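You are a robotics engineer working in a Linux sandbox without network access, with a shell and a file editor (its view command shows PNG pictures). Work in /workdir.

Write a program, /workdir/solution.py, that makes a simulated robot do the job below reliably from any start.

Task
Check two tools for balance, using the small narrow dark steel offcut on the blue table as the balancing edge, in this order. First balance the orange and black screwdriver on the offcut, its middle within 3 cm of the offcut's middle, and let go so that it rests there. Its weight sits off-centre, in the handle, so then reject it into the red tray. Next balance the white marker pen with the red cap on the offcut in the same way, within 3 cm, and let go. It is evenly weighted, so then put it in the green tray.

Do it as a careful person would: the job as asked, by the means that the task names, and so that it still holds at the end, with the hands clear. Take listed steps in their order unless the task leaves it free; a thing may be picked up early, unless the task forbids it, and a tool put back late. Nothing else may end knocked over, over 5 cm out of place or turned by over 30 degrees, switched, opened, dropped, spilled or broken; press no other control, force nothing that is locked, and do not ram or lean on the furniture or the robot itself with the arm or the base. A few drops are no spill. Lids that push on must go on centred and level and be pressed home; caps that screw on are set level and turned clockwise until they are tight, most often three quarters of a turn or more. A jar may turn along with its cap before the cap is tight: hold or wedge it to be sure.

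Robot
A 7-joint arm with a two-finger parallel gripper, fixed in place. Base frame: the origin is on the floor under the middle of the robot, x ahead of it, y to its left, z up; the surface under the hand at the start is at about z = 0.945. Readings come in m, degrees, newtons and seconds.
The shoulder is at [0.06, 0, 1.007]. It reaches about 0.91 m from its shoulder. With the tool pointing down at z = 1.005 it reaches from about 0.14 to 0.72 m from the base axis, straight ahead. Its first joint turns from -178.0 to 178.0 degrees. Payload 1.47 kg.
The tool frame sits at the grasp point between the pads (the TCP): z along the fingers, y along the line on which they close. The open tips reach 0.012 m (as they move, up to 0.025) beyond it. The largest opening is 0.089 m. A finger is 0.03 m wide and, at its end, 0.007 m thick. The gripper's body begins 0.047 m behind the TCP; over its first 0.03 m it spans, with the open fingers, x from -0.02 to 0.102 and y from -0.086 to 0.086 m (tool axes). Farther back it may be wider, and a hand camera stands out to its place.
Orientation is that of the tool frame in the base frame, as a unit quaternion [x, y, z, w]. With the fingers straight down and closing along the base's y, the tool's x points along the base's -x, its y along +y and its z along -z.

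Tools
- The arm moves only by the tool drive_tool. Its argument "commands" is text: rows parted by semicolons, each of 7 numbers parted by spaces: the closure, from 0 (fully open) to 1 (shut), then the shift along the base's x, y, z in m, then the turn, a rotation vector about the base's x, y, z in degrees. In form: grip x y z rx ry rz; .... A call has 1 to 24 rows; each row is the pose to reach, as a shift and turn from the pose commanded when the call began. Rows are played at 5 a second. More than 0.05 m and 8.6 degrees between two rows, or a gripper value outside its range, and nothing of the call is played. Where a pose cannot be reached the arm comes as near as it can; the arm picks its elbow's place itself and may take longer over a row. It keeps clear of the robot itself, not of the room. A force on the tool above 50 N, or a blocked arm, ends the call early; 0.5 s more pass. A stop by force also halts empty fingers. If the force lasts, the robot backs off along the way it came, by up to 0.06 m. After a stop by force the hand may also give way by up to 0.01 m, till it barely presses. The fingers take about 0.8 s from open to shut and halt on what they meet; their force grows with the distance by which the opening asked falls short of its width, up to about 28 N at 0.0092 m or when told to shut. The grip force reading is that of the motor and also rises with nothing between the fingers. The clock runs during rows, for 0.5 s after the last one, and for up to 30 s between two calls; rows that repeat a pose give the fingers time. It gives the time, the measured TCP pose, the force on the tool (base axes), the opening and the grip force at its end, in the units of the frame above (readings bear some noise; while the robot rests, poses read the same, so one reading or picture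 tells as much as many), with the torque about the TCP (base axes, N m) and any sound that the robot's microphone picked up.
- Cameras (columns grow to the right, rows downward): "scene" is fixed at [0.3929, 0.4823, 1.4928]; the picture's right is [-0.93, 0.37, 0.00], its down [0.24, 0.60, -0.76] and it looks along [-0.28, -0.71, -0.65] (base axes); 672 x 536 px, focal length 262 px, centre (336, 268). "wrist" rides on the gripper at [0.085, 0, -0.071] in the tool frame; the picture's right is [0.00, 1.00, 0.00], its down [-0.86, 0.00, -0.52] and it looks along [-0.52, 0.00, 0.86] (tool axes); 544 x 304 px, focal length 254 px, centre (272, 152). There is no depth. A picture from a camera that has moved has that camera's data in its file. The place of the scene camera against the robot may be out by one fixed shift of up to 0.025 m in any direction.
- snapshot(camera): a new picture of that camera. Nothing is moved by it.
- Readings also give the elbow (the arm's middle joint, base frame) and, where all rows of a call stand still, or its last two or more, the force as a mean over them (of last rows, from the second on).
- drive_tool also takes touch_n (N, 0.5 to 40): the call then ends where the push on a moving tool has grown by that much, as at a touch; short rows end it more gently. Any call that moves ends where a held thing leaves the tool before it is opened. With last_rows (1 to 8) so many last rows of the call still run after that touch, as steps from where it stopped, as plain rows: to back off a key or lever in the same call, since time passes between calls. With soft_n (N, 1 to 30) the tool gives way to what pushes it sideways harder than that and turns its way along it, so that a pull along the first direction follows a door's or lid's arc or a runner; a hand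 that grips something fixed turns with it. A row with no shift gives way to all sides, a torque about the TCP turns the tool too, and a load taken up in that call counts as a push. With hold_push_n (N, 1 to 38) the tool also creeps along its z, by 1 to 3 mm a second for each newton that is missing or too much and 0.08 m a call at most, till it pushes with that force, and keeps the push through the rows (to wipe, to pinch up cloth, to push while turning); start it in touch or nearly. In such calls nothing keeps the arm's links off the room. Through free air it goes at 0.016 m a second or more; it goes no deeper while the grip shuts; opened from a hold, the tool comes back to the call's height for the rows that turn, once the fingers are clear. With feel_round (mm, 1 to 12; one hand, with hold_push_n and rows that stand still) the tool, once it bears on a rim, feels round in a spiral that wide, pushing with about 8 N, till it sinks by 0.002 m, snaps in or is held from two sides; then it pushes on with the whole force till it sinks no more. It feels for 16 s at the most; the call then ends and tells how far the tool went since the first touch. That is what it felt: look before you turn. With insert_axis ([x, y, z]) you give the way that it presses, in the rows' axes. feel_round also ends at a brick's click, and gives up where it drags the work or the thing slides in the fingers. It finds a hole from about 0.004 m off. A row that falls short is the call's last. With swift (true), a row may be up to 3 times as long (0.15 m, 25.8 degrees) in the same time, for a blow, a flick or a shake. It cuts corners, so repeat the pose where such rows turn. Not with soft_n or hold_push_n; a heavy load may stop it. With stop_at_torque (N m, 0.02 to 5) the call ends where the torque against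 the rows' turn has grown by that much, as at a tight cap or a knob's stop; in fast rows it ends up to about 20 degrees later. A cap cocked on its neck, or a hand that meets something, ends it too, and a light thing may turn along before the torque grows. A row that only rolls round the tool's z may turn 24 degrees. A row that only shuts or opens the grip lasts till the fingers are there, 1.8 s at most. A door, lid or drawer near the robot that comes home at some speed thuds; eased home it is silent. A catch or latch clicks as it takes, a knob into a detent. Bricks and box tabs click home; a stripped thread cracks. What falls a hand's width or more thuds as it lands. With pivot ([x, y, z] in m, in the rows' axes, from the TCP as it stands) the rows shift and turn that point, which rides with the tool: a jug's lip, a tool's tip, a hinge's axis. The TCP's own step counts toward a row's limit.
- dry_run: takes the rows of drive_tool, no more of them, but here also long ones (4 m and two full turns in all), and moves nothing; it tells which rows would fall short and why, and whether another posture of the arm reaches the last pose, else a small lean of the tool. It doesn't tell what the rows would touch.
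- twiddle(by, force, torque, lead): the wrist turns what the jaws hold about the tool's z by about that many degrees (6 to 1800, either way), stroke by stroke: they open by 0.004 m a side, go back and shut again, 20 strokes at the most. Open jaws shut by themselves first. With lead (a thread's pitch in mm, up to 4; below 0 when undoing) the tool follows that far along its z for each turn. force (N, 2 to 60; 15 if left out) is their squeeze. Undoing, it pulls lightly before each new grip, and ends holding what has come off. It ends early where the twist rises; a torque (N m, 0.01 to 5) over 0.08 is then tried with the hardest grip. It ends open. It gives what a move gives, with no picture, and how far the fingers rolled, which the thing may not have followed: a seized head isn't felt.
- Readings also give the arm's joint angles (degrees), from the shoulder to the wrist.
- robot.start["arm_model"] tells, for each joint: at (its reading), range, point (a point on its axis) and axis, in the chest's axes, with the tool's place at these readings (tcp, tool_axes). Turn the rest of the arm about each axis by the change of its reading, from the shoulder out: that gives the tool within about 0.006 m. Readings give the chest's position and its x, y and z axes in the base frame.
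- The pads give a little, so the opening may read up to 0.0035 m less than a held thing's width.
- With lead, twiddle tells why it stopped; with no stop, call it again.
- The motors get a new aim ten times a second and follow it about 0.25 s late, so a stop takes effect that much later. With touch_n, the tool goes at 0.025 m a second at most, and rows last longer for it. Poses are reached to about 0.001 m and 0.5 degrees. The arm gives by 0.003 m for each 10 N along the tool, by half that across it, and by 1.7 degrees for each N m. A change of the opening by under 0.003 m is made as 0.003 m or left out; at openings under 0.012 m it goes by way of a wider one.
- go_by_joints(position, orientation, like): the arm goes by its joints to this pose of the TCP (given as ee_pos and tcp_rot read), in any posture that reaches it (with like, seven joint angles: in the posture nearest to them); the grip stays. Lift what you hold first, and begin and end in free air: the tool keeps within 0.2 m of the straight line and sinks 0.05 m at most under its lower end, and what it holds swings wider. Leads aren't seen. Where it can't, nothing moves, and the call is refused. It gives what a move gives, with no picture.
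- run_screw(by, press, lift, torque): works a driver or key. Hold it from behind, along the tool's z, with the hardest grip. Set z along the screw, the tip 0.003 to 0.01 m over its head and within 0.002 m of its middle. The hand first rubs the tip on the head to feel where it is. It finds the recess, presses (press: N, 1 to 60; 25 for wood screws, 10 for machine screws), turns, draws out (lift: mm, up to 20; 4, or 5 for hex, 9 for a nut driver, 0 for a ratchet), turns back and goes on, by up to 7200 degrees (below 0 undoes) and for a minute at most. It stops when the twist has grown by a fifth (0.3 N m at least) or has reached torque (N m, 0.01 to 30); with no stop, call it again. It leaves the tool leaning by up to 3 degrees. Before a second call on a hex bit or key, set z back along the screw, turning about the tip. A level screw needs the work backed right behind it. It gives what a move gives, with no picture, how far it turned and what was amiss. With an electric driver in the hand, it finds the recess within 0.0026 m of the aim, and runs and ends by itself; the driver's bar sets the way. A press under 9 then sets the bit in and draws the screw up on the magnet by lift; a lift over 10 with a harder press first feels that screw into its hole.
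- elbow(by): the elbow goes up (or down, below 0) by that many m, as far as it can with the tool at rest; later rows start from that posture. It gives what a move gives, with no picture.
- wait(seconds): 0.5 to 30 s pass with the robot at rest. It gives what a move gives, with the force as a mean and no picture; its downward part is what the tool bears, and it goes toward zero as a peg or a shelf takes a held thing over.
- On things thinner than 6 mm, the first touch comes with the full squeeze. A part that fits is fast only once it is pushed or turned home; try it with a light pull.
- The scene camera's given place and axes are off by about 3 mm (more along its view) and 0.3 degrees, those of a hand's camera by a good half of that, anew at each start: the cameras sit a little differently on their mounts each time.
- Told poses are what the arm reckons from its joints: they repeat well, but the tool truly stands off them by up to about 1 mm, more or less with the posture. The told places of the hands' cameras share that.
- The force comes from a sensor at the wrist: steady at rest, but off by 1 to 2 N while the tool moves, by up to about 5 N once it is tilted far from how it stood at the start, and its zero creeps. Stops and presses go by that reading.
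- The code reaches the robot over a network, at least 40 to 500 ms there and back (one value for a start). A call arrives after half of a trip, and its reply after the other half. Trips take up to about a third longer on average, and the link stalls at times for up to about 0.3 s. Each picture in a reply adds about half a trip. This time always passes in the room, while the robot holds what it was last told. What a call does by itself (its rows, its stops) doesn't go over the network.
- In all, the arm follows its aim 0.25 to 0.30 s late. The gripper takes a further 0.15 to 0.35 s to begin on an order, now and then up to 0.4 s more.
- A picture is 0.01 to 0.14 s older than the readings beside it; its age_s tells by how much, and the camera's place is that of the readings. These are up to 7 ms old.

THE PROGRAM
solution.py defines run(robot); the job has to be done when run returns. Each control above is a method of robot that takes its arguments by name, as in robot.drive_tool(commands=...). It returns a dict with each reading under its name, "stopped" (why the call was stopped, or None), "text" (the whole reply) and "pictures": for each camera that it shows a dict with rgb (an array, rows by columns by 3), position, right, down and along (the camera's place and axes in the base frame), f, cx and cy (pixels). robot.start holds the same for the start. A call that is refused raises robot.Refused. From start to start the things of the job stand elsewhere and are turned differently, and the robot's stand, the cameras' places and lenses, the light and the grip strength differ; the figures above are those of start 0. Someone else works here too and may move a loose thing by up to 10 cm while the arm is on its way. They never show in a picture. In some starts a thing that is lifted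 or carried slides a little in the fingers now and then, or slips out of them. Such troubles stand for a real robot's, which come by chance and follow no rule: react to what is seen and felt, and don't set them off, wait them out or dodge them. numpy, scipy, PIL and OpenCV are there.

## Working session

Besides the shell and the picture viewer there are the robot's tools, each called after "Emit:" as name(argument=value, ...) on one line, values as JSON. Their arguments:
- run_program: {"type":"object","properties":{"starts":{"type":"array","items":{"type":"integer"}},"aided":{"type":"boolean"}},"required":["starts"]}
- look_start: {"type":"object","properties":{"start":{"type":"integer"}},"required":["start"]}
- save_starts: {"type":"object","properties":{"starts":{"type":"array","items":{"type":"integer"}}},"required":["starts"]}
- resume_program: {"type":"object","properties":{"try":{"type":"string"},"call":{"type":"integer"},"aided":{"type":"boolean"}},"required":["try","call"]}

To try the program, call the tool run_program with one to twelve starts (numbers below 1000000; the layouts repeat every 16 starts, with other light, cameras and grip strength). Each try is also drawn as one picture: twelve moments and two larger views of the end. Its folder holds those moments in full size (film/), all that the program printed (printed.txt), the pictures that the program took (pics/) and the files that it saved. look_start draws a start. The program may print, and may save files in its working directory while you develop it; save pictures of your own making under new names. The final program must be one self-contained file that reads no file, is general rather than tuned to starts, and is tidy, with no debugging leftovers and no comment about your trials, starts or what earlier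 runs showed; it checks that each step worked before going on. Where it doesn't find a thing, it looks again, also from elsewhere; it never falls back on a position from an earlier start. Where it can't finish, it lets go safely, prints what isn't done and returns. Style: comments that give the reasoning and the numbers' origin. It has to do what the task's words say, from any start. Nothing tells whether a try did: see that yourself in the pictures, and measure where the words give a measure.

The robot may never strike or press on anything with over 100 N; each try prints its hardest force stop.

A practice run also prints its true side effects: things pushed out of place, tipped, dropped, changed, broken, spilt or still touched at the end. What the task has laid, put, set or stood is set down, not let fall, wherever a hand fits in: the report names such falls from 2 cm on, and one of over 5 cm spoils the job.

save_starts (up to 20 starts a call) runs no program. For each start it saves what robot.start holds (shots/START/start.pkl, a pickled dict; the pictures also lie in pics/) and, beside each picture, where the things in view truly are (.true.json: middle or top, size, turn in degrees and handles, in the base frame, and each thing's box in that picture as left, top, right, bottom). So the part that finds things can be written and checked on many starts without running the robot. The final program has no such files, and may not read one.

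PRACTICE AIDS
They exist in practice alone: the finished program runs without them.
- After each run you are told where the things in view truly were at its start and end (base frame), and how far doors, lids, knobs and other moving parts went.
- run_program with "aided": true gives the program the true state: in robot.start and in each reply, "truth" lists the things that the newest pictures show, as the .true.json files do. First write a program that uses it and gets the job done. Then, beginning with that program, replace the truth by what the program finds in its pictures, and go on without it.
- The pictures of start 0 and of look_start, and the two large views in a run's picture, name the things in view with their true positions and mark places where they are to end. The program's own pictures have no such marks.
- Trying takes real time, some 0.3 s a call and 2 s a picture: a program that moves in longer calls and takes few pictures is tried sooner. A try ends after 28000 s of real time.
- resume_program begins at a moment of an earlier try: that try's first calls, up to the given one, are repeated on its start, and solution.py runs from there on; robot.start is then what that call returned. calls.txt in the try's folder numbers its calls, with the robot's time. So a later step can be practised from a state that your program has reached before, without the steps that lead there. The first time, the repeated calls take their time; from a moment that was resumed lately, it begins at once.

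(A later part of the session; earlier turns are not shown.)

```bash
cd /workdir && sed -n 1,560p solution.py
```

```text
"""Check a screwdriver and a marker pen for balance on a steel offcut, then sort them into trays.

Each of the four steps is one transfer: find the tool and its target, choose a grip that suits
both places, pick, carry, set down by touch, let go, and look whether the tool lies as it should.
A step that did not work is begun again from wherever the tool then lies.

Things are found by fitting their known shapes to colour edges in the pictures. The scene camera
may be 25 mm out, so it only tells where to look; all that is touched is measured by the wrist
camera. Lengths are in m and angles in rad, in the base frame unless said otherwise. A pose, of a
thing or of the hand, is (x, y, z, yaw, pitch): its middle (the TCP) and the way of its long axis.
"""
import contextlib
import copy
import itertools
from collections import namedtuple

import cv2
import numpy as np
from scipy.spatial.transform import Rotation

DEG = np.pi / 180
UP = np.array([0.0, 0.0, 1.0])
TABLE_Z = 0.945                          # from the robot's description
SHOULDER = np.array([0.06, 0.0, 1.007])  # likewise
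WORK_RADIUS = 1.0                        # the arm's 0.91 m and half a tool: no use looking farther


class Setback(Exception):
    """This attempt at a step cannot go on; the message tells why."""


class Slip(Setback):
    """The held tool has left the fingers."""


def ramp(value, low, high):
    return np.clip((value - low) / (high - low), 0.0, 1.0)


def wrap(angle):
    return (angle + np.pi) % (2 * np.pi) - np.pi


def unit(v):
    return v / (np.linalg.norm(v, axis=-1, keepdims=True) + 1e-12)


def direction(yaw, pitch=0.0):
    flat = np.cos(pitch)
    return np.stack(np.broadcast_arrays(flat * np.cos(yaw), flat * np.sin(yaw), np.sin(pitch)), -1)


def turn(axis, angle):
    """Rotation matrix, or a stack of them for an array of angles."""
    return Rotation.from_rotvec(np.multiply.outer(angle, axis)).as_matrix()


def disc(cells):
    return cv2.getStructuringElement(cv2.MORPH_ELLIPSE, (cells, cells))


def apart(a, b):
    """Level distance between points or poses."""
    return np.linalg.norm(a[..., :2] - b[..., :2], axis=-1)


def raised(pose, by):
    return pose + np.array([0.0, 0.0, by, 0.0, 0.0])


def prism_distance(level, above):
    """Distance from an upright body (below zero within), from that to its outline and its top."""
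    return np.hypot(np.maximum(level, 0), np.maximum(above, 0)) + np.minimum(np.maximum(level, above), 0)


# ---------------------------------------------------------------------------------------------
# The hand's shape, in the tool frame, and the arm's reach
# ---------------------------------------------------------------------------------------------

FULL_OPENING = 0.0887
FINGER_HALF_WIDTH = 0.016
CAMERA_AT = np.array([0.085, 0.0, -0.071])
CAMERA_LEAN = 31 * DEG  # between the camera's view and the fingers
MAX_STRETCH = 0.622     # the arm is straight at 0.633
MAX_TWIST = 135 * DEG   # the last joint turns 175 degrees, and the elbow's swing takes up the rest
# (distance from the tip, thickness outward of the pad), measured by touch against a fixed edge.
FINGER_OUTLINE = np.array([(0.0, 0.0075), (0.005, 0.0075), (0.006, 0.015), (0.040, 0.015),
                           (0.060, 0.034), (0.070, 0.050), (0.082, 0.051)])


def tip_reach(opening):
    """How far the tips stand beyond the TCP: the fingers swing on links. Measured by touch."""
    return np.interp(opening, [0.0, 0.018, 0.027, 0.036, 0.044, 0.053, 0.071, FULL_OPENING],
                     [0.0243, 0.0249, 0.0247, 0.0241, 0.0231, 0.0219, 0.018, 0.0116])


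def finger_slices(opening, heights):
    """Corners of both fingers' cross sections at these distances from the tips: (2, n, 4, 3)."""
    thickness = np.interp(heights, *FINGER_OUTLINE.T)
    return np.array([[[(x, side * (opening / 2 + y), tip_reach(opening) - h)
                       for x in (-FINGER_HALF_WIDTH, FINGER_HALF_WIDTH) for y in (0.0, t)]
                      for h, t in zip(heights, thickness)] for side in (-1, 1)])


def hand_points(opening):
    """Points on those faces of the hand that can meet something on the table."""
    slices = finger_slices(opening, np.union1d(FINGER_OUTLINE[:, 0], [0.015, 0.025, 0.05]))
    outer = np.linspace(slices[:, :, 1], slices[:, :, 3], 5).reshape(-1, 3)
    # The lower edges of the housing behind the fingers and of the camera, measured by touch.
    body = [(x, y, z) for x, z in ((-0.056, -0.082), (-0.056, -0.12), (0.11, -0.066))
            for y in np.linspace(-0.045, 0.045, 5)]
    return np.vstack([slices[:, 0].reshape(-1, 3), outer, body])


def hand_axes(pose):
    """The tool frame for a pose of the hand. Its long axis is x, toward the camera's side, so a
    pitch lifts the camera and points the fingers ahead. The fingers always close level."""
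    x = direction(pose[..., 3], pose[..., 4])
    y = direction(pose[..., 3] - np.pi / 2)
    return np.stack([x, y, np.cross(x, y)], -1)


def azimuth(pose):
    return np.arctan2(pose[..., 1] - SHOULDER[1], pose[..., 0] - SHOULDER[0])


def twist(pose):
    """The hand's yaw against the arm's direction, which is about what the last joint turns."""
    return wrap(pose[..., 3] - azimuth(pose))


def stretch(pose):
    """How far the wrist is from the shoulder. By the arm's model it lies 0.247 m behind the TCP
    and 0.076 m off the fingers' line, on whichever side the arm likes."""
    z = hand_axes(pose)[..., 2]
    to_shoulder = SHOULDER - pose[..., :3] + 0.247 * z
    along = (to_shoulder * z).sum(-1)
    return np.hypot(along, np.linalg.norm(to_shoulder - along[..., None] * z, axis=-1) - 0.076)


# ---------------------------------------------------------------------------------------------
# Pictures
# ---------------------------------------------------------------------------------------------

BLUE, NOT_BLUE, GREY, WHITE, ORANGE, RED, GREEN = range(7)


def colour_maps(rgb):
    """For each colour, how well each pixel fits it (0 to 1).

    The ramps lie in the gaps between the things' colours as sampled under varied light. Shares of
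    the pixel's own brightness, or of the table's, stand in for the unknown exposure.
    """
    r, g, b = cv2.GaussianBlur(rgb.astype(np.float32), (0, 0), 0.6).transpose(2, 0, 1)
    top = np.maximum(np.maximum(r, g), b) + 1.0
    least = np.minimum(np.minimum(r, g), b)
    table = (b - r > 0.5 * top) & (g > 0.5 * top) & (top > 110)
    level = np.median(b[table]) if table.sum() > 2000 else 225.0
    red_green, green_blue = (r - g) / top, (g - b) / top
    blue = ramp((b - r) / level, 0.17, 0.47) * ramp(-green_blue, 0.05, 0.15)
    yellowish = ramp(green_blue, 0.07, 0.13)
    white = ramp(least / level, 0.55, 0.80) * ramp(least / top, 0.6, 0.8)
    orange = (yellowish * ramp(-green_blue, -0.55, -0.40) * ramp((r - b) / top, 0.15, 0.27)
              * ramp(top / level, 0.40, 0.60))
    red = ramp(red_green, 0.15, 0.35) * (1 - yellowish) * ramp(top, 35, 65)
    green = ramp(-red_green, 0.10, 0.22) * ramp(green_blue, -0.15, 0.0) * ramp(top, 20, 40)
    bright = ramp(top / level, 0.85, 1.05)
    grey = np.clip(1 - blue - np.maximum.reduce([bright, orange, red, green]), 0, 1)
    maps = [blue, 1 - blue, grey, white, orange, red, green]
    return np.stack([cv2.GaussianBlur(m.astype(np.float32), (0, 0), 0.9) for m in maps])


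class View:
    """One picture as colour maps. What is hidden or outside the picture reads as NaN."""

    def __init__(self, picture):
        self.eye = np.array(picture["position"], float)
        self.axes = np.array([picture[k] for k in ("right", "down", "along")], float)
        self.focal = picture["f"]
        # The maps get a rim of one pixel, and a pixel's own middle lies half a pixel in.
        self.centre = np.array([picture["cx"], picture["cy"]]) + 0.5
        self.maps = np.pad(colour_maps(np.asarray(picture["rgb"])), ((0, 0), (1, 1), (1, 1)),
                           constant_values=np.nan)

    def pixels(self, points):
        local = (points - self.eye) @ self.axes.T
        return self.centre + self.focal * local[..., :2] / np.maximum(local[..., 2:], 1e-3)

    def sample(self, points, colour):
        """The colour's map (one colour, or one a column) at an (n, m, 3) array of points."""
        _, rows, columns = self.maps.shape
        at = self.pixels(points)
        x = np.clip(at[..., 0], 0, columns - 1).astype(np.float32)
        y = (np.clip(at[..., 1], 0, rows - 1) + rows * colour).astype(np.float32)
        return cv2.remap(self.maps.reshape(-1, columns), x, y, cv2.INTER_LINEAR,
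                         borderMode=cv2.BORDER_REPLICATE)

    def without(self, pieces, margin=3):
        """This view with convex bodies (arrays of corners) and a margin in pixels blanked out."""
        mask = np.zeros(self.maps.shape[1:], np.uint8)
        for corners in pieces:
            if ((corners - self.eye) @ self.axes[2]).min() > 0.01:
                hull = cv2.convexHull(np.round(self.pixels(corners)).astype(np.int32))
                cv2.fillConvexPoly(mask, hull, 1)
        other = copy.copy(self)
        other.maps = np.where(cv2.dilate(mask, disc(2 * margin + 1)) > 0, np.float32("nan"), self.maps)
        return other


def level_grid(centre, radius, spacing, z):
    """A square of level points; rows run along y and columns along x."""
    steps = np.arange(-radius, radius + spacing / 2, spacing)
    x, y = np.meshgrid(centre[0] + steps, centre[1] + steps)
    return np.stack([x, y, np.full_like(x, z)], -1)


# ---------------------------------------------------------------------------------------------
# The things. Each gives its colour edges as seen from an eye: points, outward directions, colours.
# ---------------------------------------------------------------------------------------------

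# The place along the axis, the tool's width there, how far the tips go below the axis, dislike.
Grip = namedtuple("Grip", "at width sink cost")


class Tool:
    """A tool that is round about its axis. Places on the axis count from its middle."""

    blur = 0.005    # how far off a first guess may be; about half the thinner tool's radius
    slop = 0.0      # how far off its outline may seem at the best pose
    yaws = np.arange(0, 360, 10) * DEG

    def __init__(self, name, profile, bands, key, rest, grips, bearing):
        self.name, self.grips, self.bearing = name, grips, bearing
        self.balance_at = np.mean(bearing)
        self.profile = np.array(profile)
        self.key_colour, self.key_at = key
        self.rest_height, self.rest_pitch = rest
        # Rows of: place on the axis, angle round it from the side facing the eye, outward
        # direction along the axis (0 on the outline, where it is across), colour inside.
        rows = []
        for start, end, colour, count, borders in bands:
            for s in np.linspace(start, end, 2 * count + 1)[1::2]:
                rows += [(s, side * 90 * DEG, 0, colour) for side in (-1, 1)]
            for sign in borders:
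                rows += [(end if sign > 0 else start, a * DEG, sign, colour) for a in (-45, -15, 15, 45)]
        self.at, self.round, self.outward, colours = np.array(rows).T
        self.colours = colours.astype(int)
        self.depths = np.where(self.outward == 0, self.radius(self.at), 0.005)

    def radius(self, s):
        return np.interp(s, *self.profile.T)

    def resting(self, x, y, yaw, surface=TABLE_Z):
        return np.stack(np.broadcast_arrays(x, y, surface + self.rest_height, yaw, self.rest_pitch), -1)

    def edges(self, poses, eye):
        axis = direction(poses[:, 3], poses[:, 4])[:, None]
        middle = poses[:, None, :3]
        side = unit(np.cross(axis, eye - middle))
        radial = np.cos(self.round)[:, None] * np.cross(side, axis) + np.sin(self.round)[:, None] * side
        points = middle + self.at[:, None] * axis + self.radius(self.at)[:, None] * radial
        return points, np.where(self.outward[:, None] == 0, radial, self.outward[:, None] * axis)

    def pieces(self, pose):
        """Convex bodies that together cover it."""
        axis = direction(pose[3], pose[4])
        ring = turn(axis, np.arange(12) * 30 * DEG) @ direction(pose[3] + np.pi / 2)
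        rings = [pose[:3] + s * axis + (r + 0.001) * ring for s, r in self.profile]
        return [np.vstack(pair) for pair in zip(rings, rings[1:])]

    def distance(self, pose, points):
        axis = direction(pose[3], pose[4])
        s = np.clip((points - pose[:3]) @ axis, *self.profile[[0, -1], 0])
        return np.linalg.norm(points - pose[:3] - s[..., None] * axis, axis=-1) - self.radius(s)


class Box:
    """The offcut or a tray: upright sides, flat on the table."""

    yaws = np.arange(0, 180, 10) * DEG
    key_at = 0.0

    def __init__(self, name, size, colour, blur, floor):
        self.name, self.key_colour, self.blur = name, colour, blur
        self.half = np.array(size) / 2
        self.rest_height = self.half[2]
        self.slop = 0.04 * size[1]  # a camera 8 mm out along its view shows it that much too wide
        self.top = TABLE_Z + size[2]
        self.surface = TABLE_Z + floor  # where a tool comes to lie on or in it
        length, width, _ = self.half
        rows = [(t * length, s * width, 0, s) for s in (-1, 1) for t in np.linspace(-0.85, 0.85, 12)]
        rows += [(s * length, t * width, s, 0) for s in (-1, 1)
                 for t in np.linspace(-0.7, 0.7, max(4, round(12 * width / length)))]
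        self.outline, self.normals = np.hsplit(np.array(rows), 2)
        self.colours = np.full(len(rows), colour)
        self.depths = np.full(len(rows), width)

    def resting(self, x, y, yaw, surface=TABLE_Z):
        return np.stack(np.broadcast_arrays(x, y, surface + self.rest_height, yaw, 0.0), -1)

    def edges(self, poses, eye):
        plane = np.stack([direction(poses[:, 3]), direction(poses[:, 3] + np.pi / 2)], 1)
        points, outward = poses[:, None, :3] + self.outline @ plane, self.normals @ plane
        # A side that faces the eye shows its lower edge against the table, any other its upper.
        facing = ((eye - points) * outward).sum(-1) > 0
        points[..., 2] += np.where(facing, -self.half[2], self.half[2])
        return points, outward

    def pieces(self, pose):
        corners = np.array(list(itertools.product((-1, 1), repeat=3))) * self.half
        return [pose[:3] + corners @ turn(UP, pose[3]).T]

    def outside(self, pose, points):
        """Level distance of points from its outline, below zero within it."""
        beyond = np.abs((points - pose[:3]) @ turn(UP, pose[3]))[..., :2] - self.half[:2]
        return np.linalg.norm(np.maximum(beyond, 0), axis=-1) + np.minimum(beyond.max(-1), 0)


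# Profiles (place, radius) and bands (from, to, colour, outline points, sharp ends) are measured in
# rectified close-ups. "bearing" is the stretch of the axis that must be over the offcut.
SCREWDRIVER = Tool(
    "screwdriver",
    profile=[(-0.102, 0.006), (-0.099, 0.012), (-0.092, 0.0162), (-0.06, 0.016), (-0.045, 0.0153),
             (-0.024, 0.0122), (-0.01, 0.013), (-0.004, 0.0115), (0.0, 0.0026), (0.102, 0.0026)],
    bands=[(-0.096, -0.0845, ORANGE, 4, [1]), (-0.0845, -0.0245, GREY, 7, [-1, 1]),
           (-0.0245, -0.004, ORANGE, 5, [-1]), (0.01, 0.098, NOT_BLUE, 4, [])],
    key=(ORANGE, -0.013), rest=(0.0128, -3 * DEG),
    # At the waist the pads straddle its weight, so it cannot swing if they slip. The barrel is
    # next best; the shaft lets the fingers into gaps that are 11 mm narrower a side.
    grips=[Grip(-0.015, 0.028, 0.010, 0.0), Grip(-0.047, 0.0335, 0.011, 1.0),
           Grip(0.022, 0.006, 0.007, 3.0)],
    # It stands on its collar (-0.009), and its weight acts less than 0.03 m behind its middle.
    bearing=(-0.030, -0.007))
MARKER = Tool(
    "marker pen",
    profile=[(-0.0675, 0.0083), (-0.059, 0.0088), (0.019, 0.0088), (0.064, 0.0092), (0.0675, 0.007)],
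    bands=[(-0.0675, -0.059, RED, 2, [1]), (-0.059, 0.019, WHITE, 10, [-1, 1]),
           (0.0215, 0.064, RED, 6, [-1])],
    key=(WHITE, -0.02), rest=(0.0088, 0.0),
    # Only in the middle: held anywhere else, a slip would let it swing upright.
    grips=[Grip(0.0, 0.018, 0.006, 0.0)],
    bearing=(-0.004, 0.004))
OFFCUT = Box("offcut", (0.086, 0.030, 0.010), GREY, blur=0.006, floor=0.010)
RED_TRAY = Box("red tray", (0.28, 0.22, 0.06), RED, blur=0.02, floor=0.004)
GREEN_TRAY = Box("green tray", (0.26, 0.22, 0.04), GREEN, blur=0.02, floor=0.004)
TOOLS = (SCREWDRIVER, MARKER)
TRAYS = (RED_TRAY, GREEN_TRAY)
TRAY_WALL = 0.004
# Each is blanked out before the next is sought: the screwdriver's grip looks like the offcut.
THINGS = (*TOOLS, *TRAYS, OFFCUT)


# ---------------------------------------------------------------------------------------------
# Fitting things to pictures
# ---------------------------------------------------------------------------------------------

# quality: mean contrast (1 at best) of the edges in sight; seen: the share of edges in sight.
Fit = namedtuple("Fit", "pose quality seen")
ON_THE_SURFACE = np.array([1, 1, 0, 1, 0])  # frees x, y and yaw, and keeps z and pitch
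ANY_WAY = np.ones(5)


def merit(fit):
    return fit.quality * fit.seen


def probe(thing, poses, view, blur=0.0):
    """The thing's colours just inside and just outside its edges, two pixels or more from them."""
    points, outward = thing.edges(poses, view.eye)
    sight = points - view.eye
    distance = np.linalg.norm(sight, axis=-1, keepdims=True)
    slant = np.sqrt(np.maximum(1 - ((sight * outward).sum(-1, keepdims=True) / distance) ** 2, 0.1))
    step = np.maximum(blur, 2 * distance / view.focal / slant)
    return (view.sample(points - np.minimum(step, thing.depths[:, None]) * outward, thing.colours),
            view.sample(points + step * outward, thing.colours))


def contrast(thing, poses, views, blur=0.0):
    """For each pose, the mean of inside less outside, and the share of edges in sight."""
    differences = np.hstack([np.subtract(*probe(thing, poses, view, blur)) for view in views])
    return np.nan_to_num(differences).mean(1), np.isfinite(differences).mean(1)


def shows_all_colours(thing, pose, views):
    """A bright strip of steel has the marker's white edges, but not its red cap. Less is asked of
    the scene camera's lone view, where a band of colour may be only three pixels wide."""
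    least = 0.35 if len(views) > 1 else 0.25
    inside = np.array([probe(thing, pose[None], view)[0][0] for view in views])
    parts = [inside[:, thing.colours == colour] for colour in set(thing.colours) - {NOT_BLUE}]
    return all(np.nansum(part) > least * max(np.isfinite(part).sum(), 4) for part in parts)


def stands_free(pose, views):
    """The fixture's dark side has the offcut's edges, but table along only one of its flanks."""
    flanks = np.array([[(x, y, 0) for x in np.linspace(-0.035, 0.035, 8)] for y in (-0.025, 0.025)])
    blue = np.hstack([view.sample(pose[:3] + flanks @ turn(UP, pose[3]).T, BLUE) for view in views])
    return (blue > 0.5).mean(1).min() >= 0.25


def refine(thing, views, pose, free=ON_THE_SURFACE, scale=1.0):
    """Climb to the best pose nearby by the cross-entropy method. A faint pull toward the given
    pose holds whatever the pictures leave open, such as the length of a tray seen in part."""
    spread = scale * free * np.array([thing.blur] * 3 + [5 * DEG, 4 * DEG])
    draws = np.random.default_rng(0).standard_normal((16, 160, 5))
    mean, covariance = np.zeros(5), np.eye(5)
    for k, draw in enumerate(draws):
        steps = mean + draw @ np.linalg.cholesky(covariance + 1e-6 * np.eye(5)).T
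        score, _ = contrast(thing, pose + steps * spread, views, thing.blur * 0.65 ** k)
        best = steps[np.argsort(0.004 * ((steps * free) ** 2).sum(1) - score)[:24]]
        covariance = 0.25 * covariance + 0.75 * (best - mean).T @ (best - mean) / len(best)
        mean = best.mean(0)
    pose = pose + mean * spread
    score, seen = contrast(thing, pose[None], views, thing.slop)
    return Fit(pose, score[0] / max(seen[0], 1e-6), seen[0])


def guesses(thing, view, centre, radius, count):
    """The best few distinct rough poses in one view, tried wherever the key colour shows."""
    grid = level_grid(centre, radius, thing.blur, TABLE_Z + thing.rest_height)
    wanted = view.sample(grid, thing.key_colour) > 0.5
    wanted &= np.linalg.norm(grid[..., :2], axis=-1) < WORK_RADIUS
    if thing is OFFCUT:  # grey is everywhere, so ask for table round it (75 mm square) as well
        wanted &= cv2.blur(np.nan_to_num(view.sample(grid, BLUE)), (13, 13)) > 0.25
    if not wanted.any():
        return []
    middles = grid[wanted][:, None] - thing.key_at * direction(thing.yaws)
    poses = thing.resting(middles[..., 0], middles[..., 1], thing.yaws).reshape(-1, 5)
    scores = np.concatenate([contrast(thing, part, [view], thing.blur)[0]
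                             for part in np.array_split(poses, len(poses) // 4000 + 1)])
    found = []
    while len(found) < count and scores.max() > 0.1:
        found.append(poses[scores.argmax()])
        scores[np.linalg.norm(poses[:, :2] - found[-1][:2], axis=1) < 6 * thing.blur] = 0
    return found


def search(thing, views, centre, radius, count):
    """Fits of the thing within a square, the best first, from so many guesses in each view. With
    two views a tool's height and slope are found too: it may lie on the offcut or in a tray."""
    fits = []
    for view in views:
        for pose in guesses(thing, view, centre, radius, count):
            if isinstance(thing, Tool) and len(views) > 1:
                sight = (view.eye - pose[:3]) / (view.eye[2] - pose[2])
                higher = pose + np.outer(np.arange(0, 0.06, 0.005), [*sight, 0, 0])
                pose = higher[contrast(thing, higher, views, thing.blur)[0].argmax()]
                fits.append(refine(thing, views, pose, ANY_WAY))
            else:
                fits.append(refine(thing, views, pose))
    return sorted((fit for fit in fits if shows_all_colours(thing, fit.pose, views)), key=merit, reverse=True)


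# ---------------------------------------------------------------------------------------------
# What is known of the table
# ---------------------------------------------------------------------------------------------

LOOK_RADIUS = 0.22  # round the point looked at: a thing moved by 0.1 m and half a screwdriver
CENTRED = 0.05      # so near to that point a thing is whole in both views, and seen from above
CELL = 0.002        # of the map from above
PLATE_TOP, STUD_TOP = TABLE_Z + 0.026, TABLE_Z + 0.065  # of the clamping fixture on the table


def convex(mask):
    """The filled convex hull of a mask. An empty one tells nothing, and so rules out no cell."""
    if not mask.any():
        return np.ones_like(mask)
    return cv2.fillConvexPoly(np.zeros_like(mask), cv2.convexHull(cv2.findNonZero(mask)), 1)


class Table:
    """The things as last measured by the wrist camera, and a map of whatever else is in the way."""

    def __init__(self, scene, trays):
        self.poses = {}
        self.cells = level_grid((0.0, 0.0), WORK_RADIUS + LOOK_RADIUS, CELL, TABLE_Z)
        self.mapped = np.zeros(self.cells.shape[:2], bool)
        self.cluttered = self.mapped.copy()
        self.clutter_distance = np.ones(self.cells.shape[:2])
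        # The floor is not blue either, so clutter only counts within the table's outline. That
        # is drawn in by 0.05 m in all, since the scene camera's error grows by its slanting view.
        blue = (scene.sample(self.cells, BLUE) > 0.5).astype(np.uint8)
        outline = convex(cv2.erode(blue, np.ones((21, 21))))
        self.on_table = cv2.erode(outline, disc(29)) > 0
        self.in_reach = self.cells[(outline > 0) & (apart(self.cells, SHOULDER) < WORK_RADIUS - 0.1)]
        self.sweeps = 0
        # Tools are carried 0.12 m in from the edge, half way to the fixture, or over the trays.
        inner = cv2.erode(outline, disc(99))
        for point in trays:
            inner[self.index(point)] = 1
        self.inner = self.cells[convex(inner) > 0, :2]

    def index(self, points):
        steps = np.round((points - self.cells[0, 0]) / CELL).astype(int).clip(0, len(self.cells) - 1)
        return steps[..., 1], steps[..., 0]

    def over_floor(self, points):
        return self.cluttered[self.index(points)] & ~self.on_table[self.index(points)]

    def inland(self, pose):
        """The nearest pose from which a tool that slips would not fall or roll off the table."""
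        return np.array([*self.inner[apart(self.inner, pose).argmin()], *pose[2:]])

    def sweep(self):
        """Points to look at so as to see all of the table, right up to its edges: the middle of its
        part in each square of 0.15 m, which fits well within a view. Each sweep has other squares."""
        self.sweeps += 1
        corners = (self.in_reach[:, :2] + 0.06 * self.sweeps) // 0.15
        squares = corners @ [100, 1]
        points = np.array([self.in_reach[squares == square].mean(0) for square in np.unique(squares)])
        return points[np.argsort(azimuth(points))]

    def update(self, views, centre, sought, held):
        """Take in views of the place round a point; return the things that they show."""
        found, rest = set(), views
        for thing in THINGS:
            if thing is not held and self.track(thing, rest, centre, thing is sought):
                found.add(thing)
            if thing in self.poses:
                rest = [view.without(thing.pieces(self.poses[thing])) for view in rest]
        # Glare and the far side of tall things move from view to view, so a cell that is blue in
        # any view is free. Specks under 10 mm are stains.
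        blue = np.array([view.sample(self.cells, BLUE) for view in views])
        other = np.any([view.sample(self.cells, BLUE) < 0.5 for view in rest], 0) & ~(blue >= 0.5).any(0)
        shown = np.isfinite(blue).any(0) & (apart(self.cells, centre) < LOOK_RADIUS)
        self.mapped |= shown
        self.cluttered[shown] = other[shown]
        solid = cv2.morphologyEx((self.cluttered & self.on_table).astype(np.uint8), cv2.MORPH_OPEN, disc(5))
        outside, inside = (cv2.distanceTransform(m, cv2.DIST_L2, 5) for m in (1 - solid, solid))
        self.clutter_distance = CELL * np.minimum(outside - inside, 500)
        return found

    def track(self, thing, views, centre, sought):
        """Follow a thing from its last pose, of which a part in sight will do, or find it anew.

        True fits have a quality of 0.6 and more. Look-alikes reach 0.2, except that the
        screwdriver's rims make a merit of 0.35 as the offcut.
        """
        old = None
        if thing in self.poses:
            old = refine(thing, views, self.poses[thing], ANY_WAY if thing in TOOLS else ON_THE_SURFACE)
            if old.seen < 0.2 and not sought:
                return False
            # A side glance is less exact than a look of its own, so it only tells of a real move.
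            if apart(old.pose, centre) > CENTRED and apart(old.pose, self.poses[thing]) < 0.01:
                old = old._replace(pose=self.poses[thing])
        fits = search(thing, views, centre, LOOK_RADIUS, count=3)
        fits = [fit for fit in fits if fit.quality > 0.4 and fit.seen > 0.35]
        if thing is OFFCUT:
            fits = [fit for fit in fits if merit(fit) > 0.45 and stands_free(fit.pose, views)]
        if old and old.quality > 0.45 and old.seen > 0.2:
            fits = [fit for fit in fits if merit(fit) > merit(old) + 0.05] + [old]
        if fits:
            self.poses[thing] = fits[0].pose
        elif old and old.quality < 0.3 and old.seen > 0.4:
            del self.poses[thing]  # its place is in sight, and empty
        return bool(fits)

    def ground(self, tool):
        """The box under the tool's bearing (None for the bare table), and its surface's height."""
        pose = self.poses[tool]
```

```bash
cd /workdir && sed -n 560,900p solution.py
```

```text
        pose = self.poses[tool]
        bearing = pose[:3] + tool.balance_at * direction(pose[3])
        for box in (OFFCUT, *TRAYS):
            if box in self.poses and box.outside(self.poses[box], bearing) < 0:
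                return box, box.surface
        return None, TABLE_Z

    def flat_pose(self, tool):
        """The tool's pose with the exact height of its ground, or None if it doesn't lie flat on
        that. Heights are seen to 6 mm and slopes to 2.5 degrees; the fixture is 25 mm high, and a
        tool that has tipped off the offcut slopes by 7 degrees or more."""
        pose = self.poses[tool]
        flat = tool.resting(*pose[[0, 1, 3]], self.ground(tool)[1])
        return flat if abs(pose[2] - flat[2]) < 0.012 and abs(pose[4] - flat[4]) < 4.5 * DEG else None

    def prisms(self, points, site=None):
        """Boxes and clutter as upright bodies: the points' level distance from each, and its top.
        Of a tray that has the site in it, the walls count instead."""
        clutter = self.clutter_distance[self.index(points)]
        # Clutter is taken to be like the fixture: a plate with studs 0.06 m in from its edge.
        yield clutter, PLATE_TOP
        yield clutter + 0.06, STUD_TOP
        for thing, pose in self.poses.items():
            if isinstance(thing, Box):
                level = thing.outside(pose, points)
                within = thing in TRAYS and site is not None and thing.outside(pose, site[:3]) < 0
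                yield -level - TRAY_WALL if within else level, thing.top

    def clearance(self, points, tool, site):
        """Distance of points from the nearest obstacle, about a tool that lies at the site.
        What is no higher than the tool's underside is ground, not an obstacle."""
        underside = site[2] - tool.rest_height
        distances = [prism_distance(level, points[..., 2] - top)
                     for level, top in self.prisms(points, site) if top > underside + 0.005]
        distances += [other.distance(self.poses[other], points)
                      for other in TOOLS if other is not tool and other in self.poses]
        return np.min([np.ones(points.shape[:-1]), *distances], 0)

    def skyline(self, points):
        """The height of the tallest thing within 25 mm of each point. Where no view has reached
        that may be a stud, and anywhere it may be the marker, which someone may have moved."""
        least = np.where(self.mapped[self.index(points)], TABLE_Z + 2 * MARKER.rest_height, STUD_TOP)
        return np.max([least, *(top * (level < 0.025) for level, top in self.prisms(points))], 0)


# ---------------------------------------------------------------------------------------------
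# Planning. Costs are scaled so that 1 is a slight drawback.
# ---------------------------------------------------------------------------------------------

GRAZE = 11                 # the cost of no clearance at all
TRAVEL_Z = TABLE_Z + 0.12  # the tips and a held tool then pass 25 mm over tray rims and studs
HOVER = 0.03               # over a pick or a set-down, for a last look
CARRY_STEP = 0.02          # a row; at 0.1 m/s a tool that slips is not thrown far
WALL_GAP = 0.004           # between the fingertips and a wall: twice the camera's usual error
LEANS = np.array([0, 12, 24, 32, 40, 48]) * DEG  # each 10 degrees gain up to 0.04 m of reach
PITCH_RANGE = (-20 * DEG, 55 * DEG)              # beyond it the camera or the housing is lowest
SLACKS = {0.018: 0.0, 0.012: 0.5, 0.007: 2.0}    # opening beyond the tool's width: its cost
BALANCE_LIMIT = 0.022      # level; with the tool's middle 0.02 higher this makes the task's 0.03


class Hold(namedtuple("Hold", "tool grip sign lean middle")):
    """How a tool sits in the hand. sign is 1 with its tip on the camera's side, else -1; lean is
    the hand's pitch against it; middle is its middle in the tool frame."""

    @classmethod
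    def planned(cls, tool, grip, sign, lean):
        # The pad's lowest corner goes below the axis by the grip's sink. The stretch of the axis
        # that then crosses the pad is centred on the grip's place.
        width = min(2 * FINGER_HALF_WIDTH, grip.sink / max(np.sin(lean), 1e-6))
        depth = tip_reach(grip.width) - grip.sink / np.cos(lean) + width / 2 * np.tan(lean)
        contact = np.array([width / 2 - FINGER_HALF_WIDTH, 0.0, depth])
        return cls(tool, grip, sign, lean, contact - grip.at * sign * direction(0.0, lean))

    @property
    def sag(self):
        """How much lower a tool that is held off its balance may come to hang."""
        return abs(self.grip.at - self.tool.balance_at)

    def hand_pose(self, tool_pose):
        hand = tool_pose * [1, 1, 1, 1, self.sign] + [0, 0, 0, np.arccos(self.sign), self.lean]
        hand[..., 4] = np.clip(hand[..., 4], *PITCH_RANGE)
        hand[..., :3] -= hand_axes(hand) @ self.middle
        return hand

    def tool_pose(self, hand):
        middle = hand[:3] + hand_axes(hand) @ self.middle
        return np.array([*middle, hand[3] + np.arccos(self.sign), self.sign * (hand[4] - self.lean)])

    def after_sliding(self, hand, view, bias):
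        """The hold as it shows in a view. The bias is the camera's error in the tool's place.

        One view cannot tell all of a pose, but between the pads a tool can only swing, sink and
        slide lengthwise. Contrast wavers by 0.05 with the background, so a change has to gain more.
        """
        pose = self.tool_pose(hand)
        changes = np.array(list(itertools.product(range(-40, 41), range(6), range(-5, 6))))
        swing, sink, slide = (changes * [2 * DEG, 0.002, 0.002]).T
        poses = pose + np.outer(swing, [0, 0, 0, 0, 1]) - np.outer(sink, [0, 0, 1, 0, 0])
        poses[:, :3] += self.grip.at * direction(*pose[3:])
        poses[:, :3] += (slide - self.grip.at)[:, None] * direction(poses[:, 3], poses[:, 4])
        score, _ = contrast(self.tool, poses + [*(hand_axes(hand) @ bias), 0, 0], [view], blur=0.002)
        best = poses[np.argmax(score - 0.05 * np.sqrt(np.linalg.norm(changes, axis=1)))]
        middle = (best[:3] - hand[:3]) @ hand_axes(hand)
        return self._replace(lean=hand[4] - self.sign * best[4], middle=middle)

    def tool_points(self):
        """Points along both flanks and the underside of the tool, in the tool frame."""
        s = np.linspace(*self.tool.profile[[0, -1], 0], 25)[:, None]
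        axis = direction(0.0, self.lean)
        outward = [(0, 1, 0), (0, -1, 0), np.cross(axis, (0, 1, 0))]
        return np.vstack([self.middle + s * self.sign * axis + self.tool.radius(s) * way for way in outward])


# The tool's pose, the hand's, and the fingers' opening as they come or go.
Stance = namedtuple("Stance", "cost site hand opening")


def best_stance(table, hold, sites, costs, room=0.010):
    """The cheapest of some sites for the held tool, counting in the arm's posture and the
    clearance, of which the room asked for is plenty. None if all are out of reach."""
    hands = hold.hand_pose(sites)
    reach = stretch(raised(hands, HOVER))
    costs = costs + 0.3 * (twist(hands) / (90 * DEG)) ** 2 + 2 * ramp(reach, 0.59, MAX_STRETCH) ** 2
    usable = np.flatnonzero((reach < MAX_STRETCH) & (np.abs(twist(hands)) < MAX_TWIST) & np.isfinite(costs))
    shapes = {slack: hand_points(hold.grip.width + slack) for slack in SLACKS}
    flanks = hold.tool_points()
    best = None
    for k in usable[np.argsort(costs[usable])][:200]:
        if best and costs[k] >= best.cost:
            break
        axes = hand_axes(hands[k])
        for slack, shape in shapes.items():
            points = shape if len(sites) == 1 else np.vstack([shape, flanks])
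            gap = table.clearance(hands[k, :3] + points @ axes.T, hold.tool, sites[k]).min()
            cost = costs[k] + SLACKS[slack] + GRAZE * max(0.0, 1 - gap / room) ** 2
            if not best or cost < best.cost:
                best = Stance(cost, sites[k], hands[k], hold.grip.width + slack)
    return best


def set_down_stance(table, hold, target, yaw):
    """Where on or in the target to lay the held tool, which comes with the given yaw."""
    tool, base = hold.tool, table.poses[target]
    shifts = [np.linspace(-0.06, 0.06, 5)] * 2
    if target is OFFCUT:
        shifts = [(-0.008, 0, 0.008), (-0.005, 0, 0.005)]
    along, across, angle = np.array(list(itertools.product(*shifts, tool.yaws))).T
    axis = direction(base[3] + angle)
    middles = base[:3] + np.stack([along, across, 0 * angle], 1) @ turn(UP, base[3]).T
    costs = 0.2 * (wrap(base[3] + angle - yaw) / (90 * DEG)) ** 2
    if target is OFFCUT:
        # Across the offcut as far as the bearing keeps 8 mm from its edges, and well within the
        # task's distance of its middle.
        middles -= tool.balance_at * axis
        margin = -np.max([target.outside(base, middles + s * axis) for s in tool.bearing], 0)
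        off = apart(middles, base)
        costs += np.cos(angle) ** 2 + 10 * ramp(-margin, -0.010, -0.002) ** 2
        costs += 1.7 * (off / BALANCE_LIMIT) ** 2
        # Should it tip, it had better land on the table; the screwdriver's weight is at its rear.
        costs += 1.5 * table.over_floor(middles - 0.07 * axis)
        costs[(margin < 0.003) | (off > BALANCE_LIMIT - 0.003)] = np.inf
    else:
        costs += (apart(middles, base) / 0.05) ** 2
    sites = tool.resting(middles[:, 0], middles[:, 1], base[3] + angle, target.surface)
    return best_stance(table, hold, sites, costs, room=0.010 if target is OFFCUT else 0.025)


def plan_pick(table, tool, target, tried):
    """The hold, and the stance to pick with, that are cheapest along with the set-down to follow.
    A hold costs more if one like it has failed with the tool lying as it does now."""
    site = table.flat_pose(tool)
    site = table.poses[tool] if site is None else site
    failed = [hold for hold, stance in tried if apart(stance.site, site) < 0.01]
    options = []
    for grip, sign, lean in itertools.product(tool.grips, (1, -1), LEANS):
        hold = Hold.planned(tool, grip, sign, lean)
        cost = grip.cost + (lean / (30 * DEG)) ** 2
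        cost += sum(2 * (grip is old.grip) + (sign == old.sign) for old in failed)
        # The camera sees, and a lean can level, a weight that sags on the camera's side.
        cost += 30 * max(0.0, sign * (grip.at - tool.balance_at))
        stance = best_stance(table, hold, site[None], np.array([cost]))
        if stance:
            options.append((stance, hold))
    best, least = None, np.inf
    for stance, hold in sorted(options, key=lambda option: option[0].cost):
        goal = set_down_stance(table, hold, target, site[3]) if stance.cost < least else None
        if goal and stance.cost + goal.cost < least:
            best, least = (hold, stance), stance.cost + goal.cost
    if not best:
        raise Setback(f"no grip on the {tool.name} is within reach")
    return best


def plan_stroke(table, tool):
    """Where the shut fingertips, edge on to a wall, can press on a tool that lies along it, and
    the way in which they then roll it out. None if it doesn't lie so or is out of reach."""
    site = table.flat_pose(tool)
    if site is None or table.ground(tool)[0] is OFFCUT:
        return None
    middle, radius = site[:3] + tool.balance_at * direction(*site[3:]), tool.radius(tool.balance_at)
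    wall = min(site[3] + np.array([90, -90]) * DEG,
               key=lambda yaw: table.clearance(middle + 0.03 * direction(yaw), tool, site))
    sign = 1 if abs(wrap(wall - azimuth(site))) < MAX_TWIST else -1
    aside = FINGER_HALF_WIDTH + WALL_GAP - radius  # the wall is a radius or more beyond the axis
    for lean in np.array([0, 10, 20]) * DEG:
        hand = np.array([*middle, wall + np.arccos(sign), sign * lean])
        hand[:3] -= hand_axes(hand) @ [sign * aside, 0, tip_reach(0) + radius]
        if stretch(raised(hand, HOVER)) < MAX_STRETCH:
            # The tool rolls as far on the tips as on the table, so the way halves their slopes.
            return hand, np.array([*-direction(wall, lean / 2), 0, 0])
    return None


def overhead(pose, height):
    """The pose at that height or above, drawn toward the robot as far as the reach demands."""
    pose = raised(pose, max(0.0, height - pose[2]))
    while stretch(pose) > MAX_STRETCH and apart(pose, SHOULDER) > 0.2:
        pose[:3] -= 0.004 * direction(azimuth(pose))
    return pose


def line(start, goal, step):
    """The hand's poses after the start on a straight way, at most that step and 7 degrees apart.
    It turns the way that keeps the last joint in its range."""
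    start, goal = start.copy(), goal.copy()
    start[3], goal[3] = (azimuth(pose) + twist(pose) for pose in (start, goal))
    change = goal - start
    count = int(max(np.linalg.norm(change[:3]) / step, np.linalg.norm(change[3:]) / (7 * DEG))) + 1
    return np.linspace(start, goal, count + 1)[1:]


def plan_carry(table, hold, start, goal):
    """The loaded hand's way to a goal, or to as near over it as is clear. It bends inland and
    runs as low as it can, since a tool that falls a hand's width may bounce off the table."""
    straight = line(start, goal, CARRY_STEP)
    bend = table.inland(straight[len(straight) // 2])
    way = np.vstack([start, line(start, bend, CARRY_STEP), line(bend, goal, CARRY_STEP)])
    body = np.vstack([hand_points(hold.grip.width), hold.tool_points()])
    points = way[:, None, :3] + body @ hand_axes(way).transpose(0, 2, 1)
    leeway = hold.sag + hold.tool.profile[-1, 0] * np.sin(10 * DEG)  # any hold may swing that far
    needed = way[:, 2] + np.maximum(table.skyline(points) + leeway - points[..., 2], 0).max(1)
    # It is up a row early and stays up a row longer, with ramps of 15 mm a row.
    rows = np.arange(len(way))
    heights = (needed - 0.015 * np.maximum(np.abs(rows - rows[:, None]) - 1, 0)).max(1)
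    way = [overhead(pose, height) for pose, height in zip(way, heights)]
    return np.vstack([line(start, way[0], 0.012), *way[1:]])


# ---------------------------------------------------------------------------------------------
# The arm
# ---------------------------------------------------------------------------------------------

EMPTY = 0.0015  # shut fingers read zero; the thinnest part gripped is 5 mm


class Arm:
    """Moves by absolute poses, and knows what it holds."""

    def __init__(self, robot):
        self.robot, self.reading = robot, robot.start
        self.closure = 0.0
        self.hold = None
        self.first_hold, self.bias = None, None

    @property
    def pose(self):
        x = Rotation.from_quat(self.reading["tcp_rot"]).apply([1.0, 0.0, 0.0])
        return np.array([*self.reading["ee_pos"], np.arctan2(x[1], x[0]), np.arcsin(x[2])])

    def drive(self, poses, **options):
        turned_back = Rotation.from_quat(self.reading["tcp_rot"]).inv()
        turns = (Rotation.from_matrix(hand_axes(poses)) * turned_back).as_rotvec(degrees=True)
        rows = np.column_stack([np.full(len(poses), self.closure), poses[:, :3] - self.pose[:3], turns])
        commands = "; ".join(" ".join(f"{value:.5f}" for value in row) for row in rows)
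        self.reading = self.robot.drive_tool(commands=commands, **options)
        if self.hold and self.reading["opening"] < EMPTY:
            tool, self.hold = self.hold.tool, None
            raise Slip(f"the {tool.name} slipped out of the fingers")

    def glide(self, path, **options):
        """Pass through poses until stopped or out of reach; return how far from the last it ends."""
        for part in np.array_split(path, (len(path) + 23) // 24):
            self.drive(part, **options)
            if self.reading["stopped"] or np.linalg.norm(self.pose[:3] - part[-1, :3]) > 0.004:
                break
        return np.linalg.norm(self.pose[:3] - path[-1, :3])

    def follow(self, path):
        """Go through free air."""
        if self.glide(path) > 0.006:
            raise Setback(f"the arm fell short ({self.reading['stopped']})")

    def move(self, goal, step):
        self.follow(line(self.pose, goal, step))

    def travel(self, goal=None):
        """Rise clear of all on the table, then go to a pose at that height or above."""
        height = TRAVEL_Z + (self.hold.sag if self.hold else 0.0)
        if self.pose[2] < height - 0.005:
            self.move(overhead(self.pose, height), step=0.008 if self.hold else 0.02)
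        if goal is not None:
            self.move(overhead(goal, height), step=CARRY_STEP if self.hold else 0.035)

    def feel(self, goal, step):
        """Go toward a pose until something is touched; return how far short of it that was.
        The force reading wanders by up to 2 N in motion, and a stop comes 0.3 s late."""
        return self.glide(line(self.pose, goal, step), touch_n=2.5)

    def set_opening(self, opening):
        self.closure = float(np.clip(1 - opening / FULL_OPENING, 0, 1))
        self.reading = self.robot.drive_tool(commands=f"{self.closure:.4f} 0 0 0 0 0 0")

    def unwind(self):
        """Take the posture with the elbow up and the wrist mid-range, with the camera on the far
        side. This goes by the joints and may sag by 0.05 m, so it is done high up."""
        self.travel(raised(self.pose, max(0.0, TRAVEL_Z + 0.08 - self.pose[2])))
        pose = overhead(np.array([*self.pose[:3], azimuth(self.pose), 0.0]), TRAVEL_Z)
        orientation = Rotation.from_matrix(hand_axes(pose)).as_quat().tolist()
        with contextlib.suppress(self.robot.Refused):  # rows then turn the hand as well as they can
            self.reading = self.robot.go_by_joints(position=pose[:3].tolist(), orientation=orientation,
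                                                   like=[float(azimuth(pose) / DEG), 0, 0, 90, 0, 70, 0])

    def take(self, hold):
        """Note a new hold while it is still exact, and where the camera shows the tool then."""
        pose = hold.tool_pose(self.pose)
        seen = refine(hold.tool, [self.view()], pose, free=np.array([1, 1, 1, 0, 0]), scale=0.5).pose
        self.hold = self.first_hold = hold
        self.bias = (seen - pose)[:3] @ hand_axes(self.pose)

    def view(self):
        """The wrist camera's view without the fingers. A held tool is measured in it, in case it
        has slid, and is blanked out too."""
        hand = self.pose
        slices = hand[:3] + finger_slices(self.reading["opening"], FINGER_OUTLINE[:, 0]) @ hand_axes(hand).T
        fingers = [np.vstack(pair) for finger in slices for pair in zip(finger, finger[1:])]
        view = View(self.robot.snapshot(camera="wrist")["pictures"]["wrist"]).without(fingers, margin=5)
        if not self.hold:
            return view
        self.hold = self.first_hold.after_sliding(hand, view, self.bias)
        shown = self.hold.tool_pose(hand) + [*(hand_axes(hand) @ self.bias), 0, 0]
        return view.without(self.hold.tool.pieces(shown), margin=6)
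```

```bash
cd /workdir && sed -n 900,1140p solution.py
```

```text
        return view.without(self.hold.tool.pieces(shown), margin=6)

    def scene(self):
        """The scene camera's view, with the hand back where it began and so out of the way."""
        home = np.array([*self.robot.start["ee_pos"], 0.0, self.pose[4]])
        self.travel(home + [0, 0, 0, azimuth(home), 0])
        return View(self.robot.snapshot(camera="scene")["pictures"]["scene"])


# ---------------------------------------------------------------------------------------------
# The job
# ---------------------------------------------------------------------------------------------

STEPS = [(SCREWDRIVER, OFFCUT), (SCREWDRIVER, RED_TRAY), (MARKER, OFFCUT), (MARKER, GREEN_TRAY)]
ATTEMPTS = 9  # a step may meet a moved thing, several slips and a wall, one after another
SIGHT = np.array([-0.45, 0.0, 0.893])  # in the tool frame: into the picture, clear of the fingers


def scene_leads(view):
    """Points where each thing may be, the likeliest first."""
    leads = {}
    for thing in THINGS:
        count = 10 if thing is OFFCUT else 3  # from afar, any dark strip may look like the offcut
        fits = [fit for fit in search(thing, [view], (0.0, 0.0), WORK_RADIUS, count) if merit(fit) > 0.2]
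        if thing is OFFCUT:  # a tray may hide a flank, so here that only counts toward the order
            fits.sort(key=lambda fit: -merit(fit) - 0.15 * stands_free(fit.pose, [view]))
        leads[thing] = [fit.pose[:3] for fit in fits[:4]]
        if fits:
            view = view.without(thing.pieces(fits[0].pose), margin=1)
    return leads


class Job:
    def __init__(self, robot):
        scene = View(robot.start["pictures"]["scene"])
        self.robot, self.arm = robot, Arm(robot)
        self.hints = {thing: points[0] for thing, points in scene_leads(scene).items() if points}
        self.table = Table(scene, [self.hints[tray] for tray in TRAYS if tray in self.hints])
        self.tried = []  # the hold and stance of each pick in this step

    def look(self, thing, point, distance):
        """Take two views of a point from side by side; tell whether they show the thing."""
        arm = self.arm
        if arm.hold:  # the tool stays level, and wide of the point so as not to hide it
            yaw = azimuth(point) + twist(arm.pose)
            pose, side = np.array([0, 0, 0, yaw, np.clip(arm.hold.lean, *PITCH_RANGE)]), 0.075
        else:  # from afar the arm needs the lean, which also turns the camera straight down
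            lean = CAMERA_LEAN * ramp(apart(point, SHOULDER), 0.3, 0.55)
            pose, side = np.array([0, 0, 0, azimuth(point), lean]), 0.05
        spots = [point - hand_axes(pose) @ (CAMERA_AT + distance * SIGHT + [0, y, 0]) for y in (-side, side)]
        if arm.hold:
            spots = [self.table.inland(spot) for spot in spots]
            arm.travel(self.table.inland(arm.pose))
        views = []
        for spot in sorted(spots, key=lambda spot: apart(spot, arm.pose)):
            arm.travel(np.array([*spot, *pose[3:]]))
            views.append(arm.view())
        found = self.table.update(views, point, thing, arm.hold and arm.hold.tool)
        self.hints.update({each: self.table.poses[each][:3] for each in found})
        return thing in found

    def leads(self, thing):
        """Points to look at: where it was last seen, where the scene camera sees it now, and
        where a search of the whole table from higher up shows it."""
        if thing in self.hints:
            yield self.hints[thing]
        yield from scene_leads(self.arm.scene())[thing]
        for point in self.table.sweep():
            if self.look(thing, point, 0.33):
                yield self.hints[thing]

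    def locate(self, thing):
        """Measure a thing with the wrist camera, from where it is in the middle of the views."""
        distance = 0.33 if thing in TRAYS and not self.arm.hold else 0.22
        for point in self.leads(thing):
            for _ in range(3):
                if not self.look(thing, np.array([*point[:2], TABLE_Z + thing.rest_height]), distance):
                    break
                if apart(self.hints[thing], point) < CENTRED:
                    return
                point = self.hints[thing]
        raise Setback(f"the {thing.name} is nowhere to be seen")

    def pick(self, hold, stance):
        arm, tool = self.arm, hold.tool
        self.tried.append((hold, stance))
        arm.travel(stance.hand)
        arm.set_opening(stance.opening)
        blocked = arm.feel(raised(stance.hand, HOVER), step=0.005) > 0.004
        # Someone may have moved it while the hand was on its way. The fingers allow 9 mm at best.
        fit = refine(tool, [arm.view()], stance.site)
        turned = abs(fit.pose[3] - stance.site[3])
        if fit.quality < 0.4 or apart(fit.pose, stance.site) > 0.006 or turned > 4 * DEG:
            raise Setback(f"the {tool.name} has moved")
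        if blocked or arm.feel(stance.hand, step=0.003) > hold.grip.sink - 0.002:
            raise Setback(f"the fingers met something by the {tool.name}")
        arm.set_opening(0.0)
        # The pads give by up to 3.5 mm, and the handle's width varies by 3 mm as it lies.
        if not max(EMPTY, hold.grip.width - 0.007) < arm.reading["opening"] < hold.grip.width + 0.005:
            arm.set_opening(stance.opening)
            raise Setback(f"the fingers did not close on the {tool.name}")
        del self.table.poses[tool]
        arm.take(hold)
        arm.move(raised(stance.hand, HOVER), step=0.008)
        arm.view()  # how it hangs decides how high it has to be carried

    def roll_out(self, tool, hand, way):
        """Roll a tool out from a wall till a finger fits between. It goes half as far as the tips,
        which must not run off its top, so a stroke uses a share of their reach over it. The shares
        vary: the marker falls back from its clip unless one stroke takes it all the way over."""
        arm, first = self.arm, self.table.poses[tool]
        for share in (0.7, 0.7, 0.85, 0.85, 0.5, 0.85, 0.85, 0.85):
            gained = (self.table.poses[tool] - first) @ way
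            if gained > 0.018 or apart(self.table.poses[tool], first) > 0.03:
                return  # a finger of 15 mm now fits, or the tool has gone elsewhere
            arm.travel(hand)
            arm.set_opening(0.0)
            arm.feel(raised(hand, 0.012), step=0.005)
            if arm.reading["stopped"] or not 0.001 < arm.feel(raised(hand, -0.004), step=0.0012) < 0.009:
                return  # on the wall's top, or beside the tool
            reach = tool.radius(tool.balance_at) - WALL_GAP + max(0.0, gained)
            pressed = raised(arm.pose, -0.001)  # 1 mm past the touch they press with 3 N
            arm.move(pressed, step=0.001)
            arm.move(pressed + 2 * share * reach * way, step=0.002)
            arm.move(raised(arm.pose, 0.012), step=0.004)
            self.locate(tool)

    def lower(self, site):
        """Lower the held tool till it bears; return how high over the site that was.
        The last rows of 1.2 mm keep the push after the late stop to about 6 N."""
        arm, hand = self.arm, self.arm.hold.hand_pose(site)
        if arm.feel(raised(hand, 0.010), step=0.003) < 0.002:
            arm.feel(raised(hand, -0.03), step=0.0012)
        return arm.pose[2] - hand[2]

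    def let_go(self, opening):
        arm = self.arm
        self.hints[arm.hold.tool] = arm.hold.tool_pose(arm.pose)[:3]
        arm.hold = None
        arm.set_opening(opening)
        arm.move(overhead(arm.pose, arm.pose[2] + HOVER), step=0.006)

    def place(self, target):
        arm, table = self.arm, self.table
        for again in range(3):
            if again:
                self.locate(target)
            base = table.poses[target]
            stance = set_down_stance(table, arm.hold, target, arm.hold.tool_pose(arm.pose)[3])
            if not stance:
                break
            hover = raised(stance.hand, HOVER)
            arm.follow(plan_carry(table, arm.hold, arm.pose, hover))
            if arm.feel(hover, step=0.005) > 0.004:
                continue
            # The tool may have slid on the way, or someone may have moved the target.
            fit = refine(target, [arm.view()], base)
            if fit.seen > 0.2 and (fit.quality < 0.3 or apart(fit.pose, base) > 2 * target.blur):
                continue
            arm.move(raised(arm.hold.hand_pose(stance.site), HOVER), step=0.005)
            # Higher, it bears on something else; lower, there is nothing under it. The bounds allow
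            # for a tool that has swung in the fingers, and keep any drop under 10 mm.
            if -0.015 < self.lower(stance.site) < 0.010:
                self.let_go(stance.opening)
                return
        raise Setback(f"the {arm.hold.tool.name} could not be laid on the {target.name}")

    def free_hand(self):
        """Rise and open. A tool that is still held is first laid back where it came from."""
        arm = self.arm
        if arm.hold:
            origin = self.tried[-1][1]
            with contextlib.suppress(Setback):
                arm.travel(arm.hold.hand_pose(origin.site))
            with contextlib.suppress(Setback):
                if arm.hold:
                    self.lower(origin.site)
                    self.let_go(origin.opening)
        arm.travel()
        arm.set_opening(FULL_OPENING)

    def check(self, tool, target):
        """Leave the tool to itself for a while, then see that it lies as the task asks."""
        self.free_hand()
        self.arm.reading = self.robot.wait(seconds=2)
        self.locate(tool)
        if self.table.ground(tool)[0] is not target or self.table.flat_pose(tool) is None:
            raise Setback(f"the {tool.name} does not lie flat on the {target.name}")
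        if target is OFFCUT and apart(self.table.poses[tool], self.table.poses[target]) > BALANCE_LIMIT:
            raise Setback(f"the {tool.name} is too far from the offcut's middle")

    def transfer(self, tool, target):
        self.arm.unwind()
        # The trays are measured even where they are only in the way.
        for tray in TRAYS:
            if tray not in self.table.poses and tray is not target:
                self.locate(tray)
        self.locate(target)
        self.locate(tool)
        if target not in self.table.poses:
            raise Setback(f"the {target.name} has moved")
        hold, stance = plan_pick(self.table, tool, target, self.tried)
        stroke = plan_stroke(self.table, tool) if stance.cost > GRAZE else None
        if stroke:
            self.roll_out(tool, *stroke)
            raise Setback(f"the {tool.name} had to be rolled out from a wall first")
        try:
            self.pick(hold, stance)
            self.place(target)
        except Slip:
            self.hints[tool] = self.arm.pose[:3]  # a move ends where the tool leaves the hand
            self.tried.pop()  # any grip may slip, so this is no reason to take a worse one
            raise
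        self.check(tool, target)

    def do(self, tool, target):
        """One step, begun again after each setback; tell whether it was done."""
        self.tried = []
        for _ in range(ATTEMPTS):
            try:
                self.free_hand()
                self.transfer(tool, target)
                return True
            except (Setback, self.robot.Refused) as why:
                print(f"{tool.name} to {target.name}: {why}")
        return False


def run(robot):
    job = Job(robot)
    for number, (tool, target) in enumerate(STEPS):
        if not job.do(tool, target):
            print("Not done: " + ", ".join(f"{a.name} to {b.name}" for a, b in STEPS[number:]))
            break
    with contextlib.suppress(Setback, robot.Refused):
        job.free_hand()
        job.arm.unwind()
```

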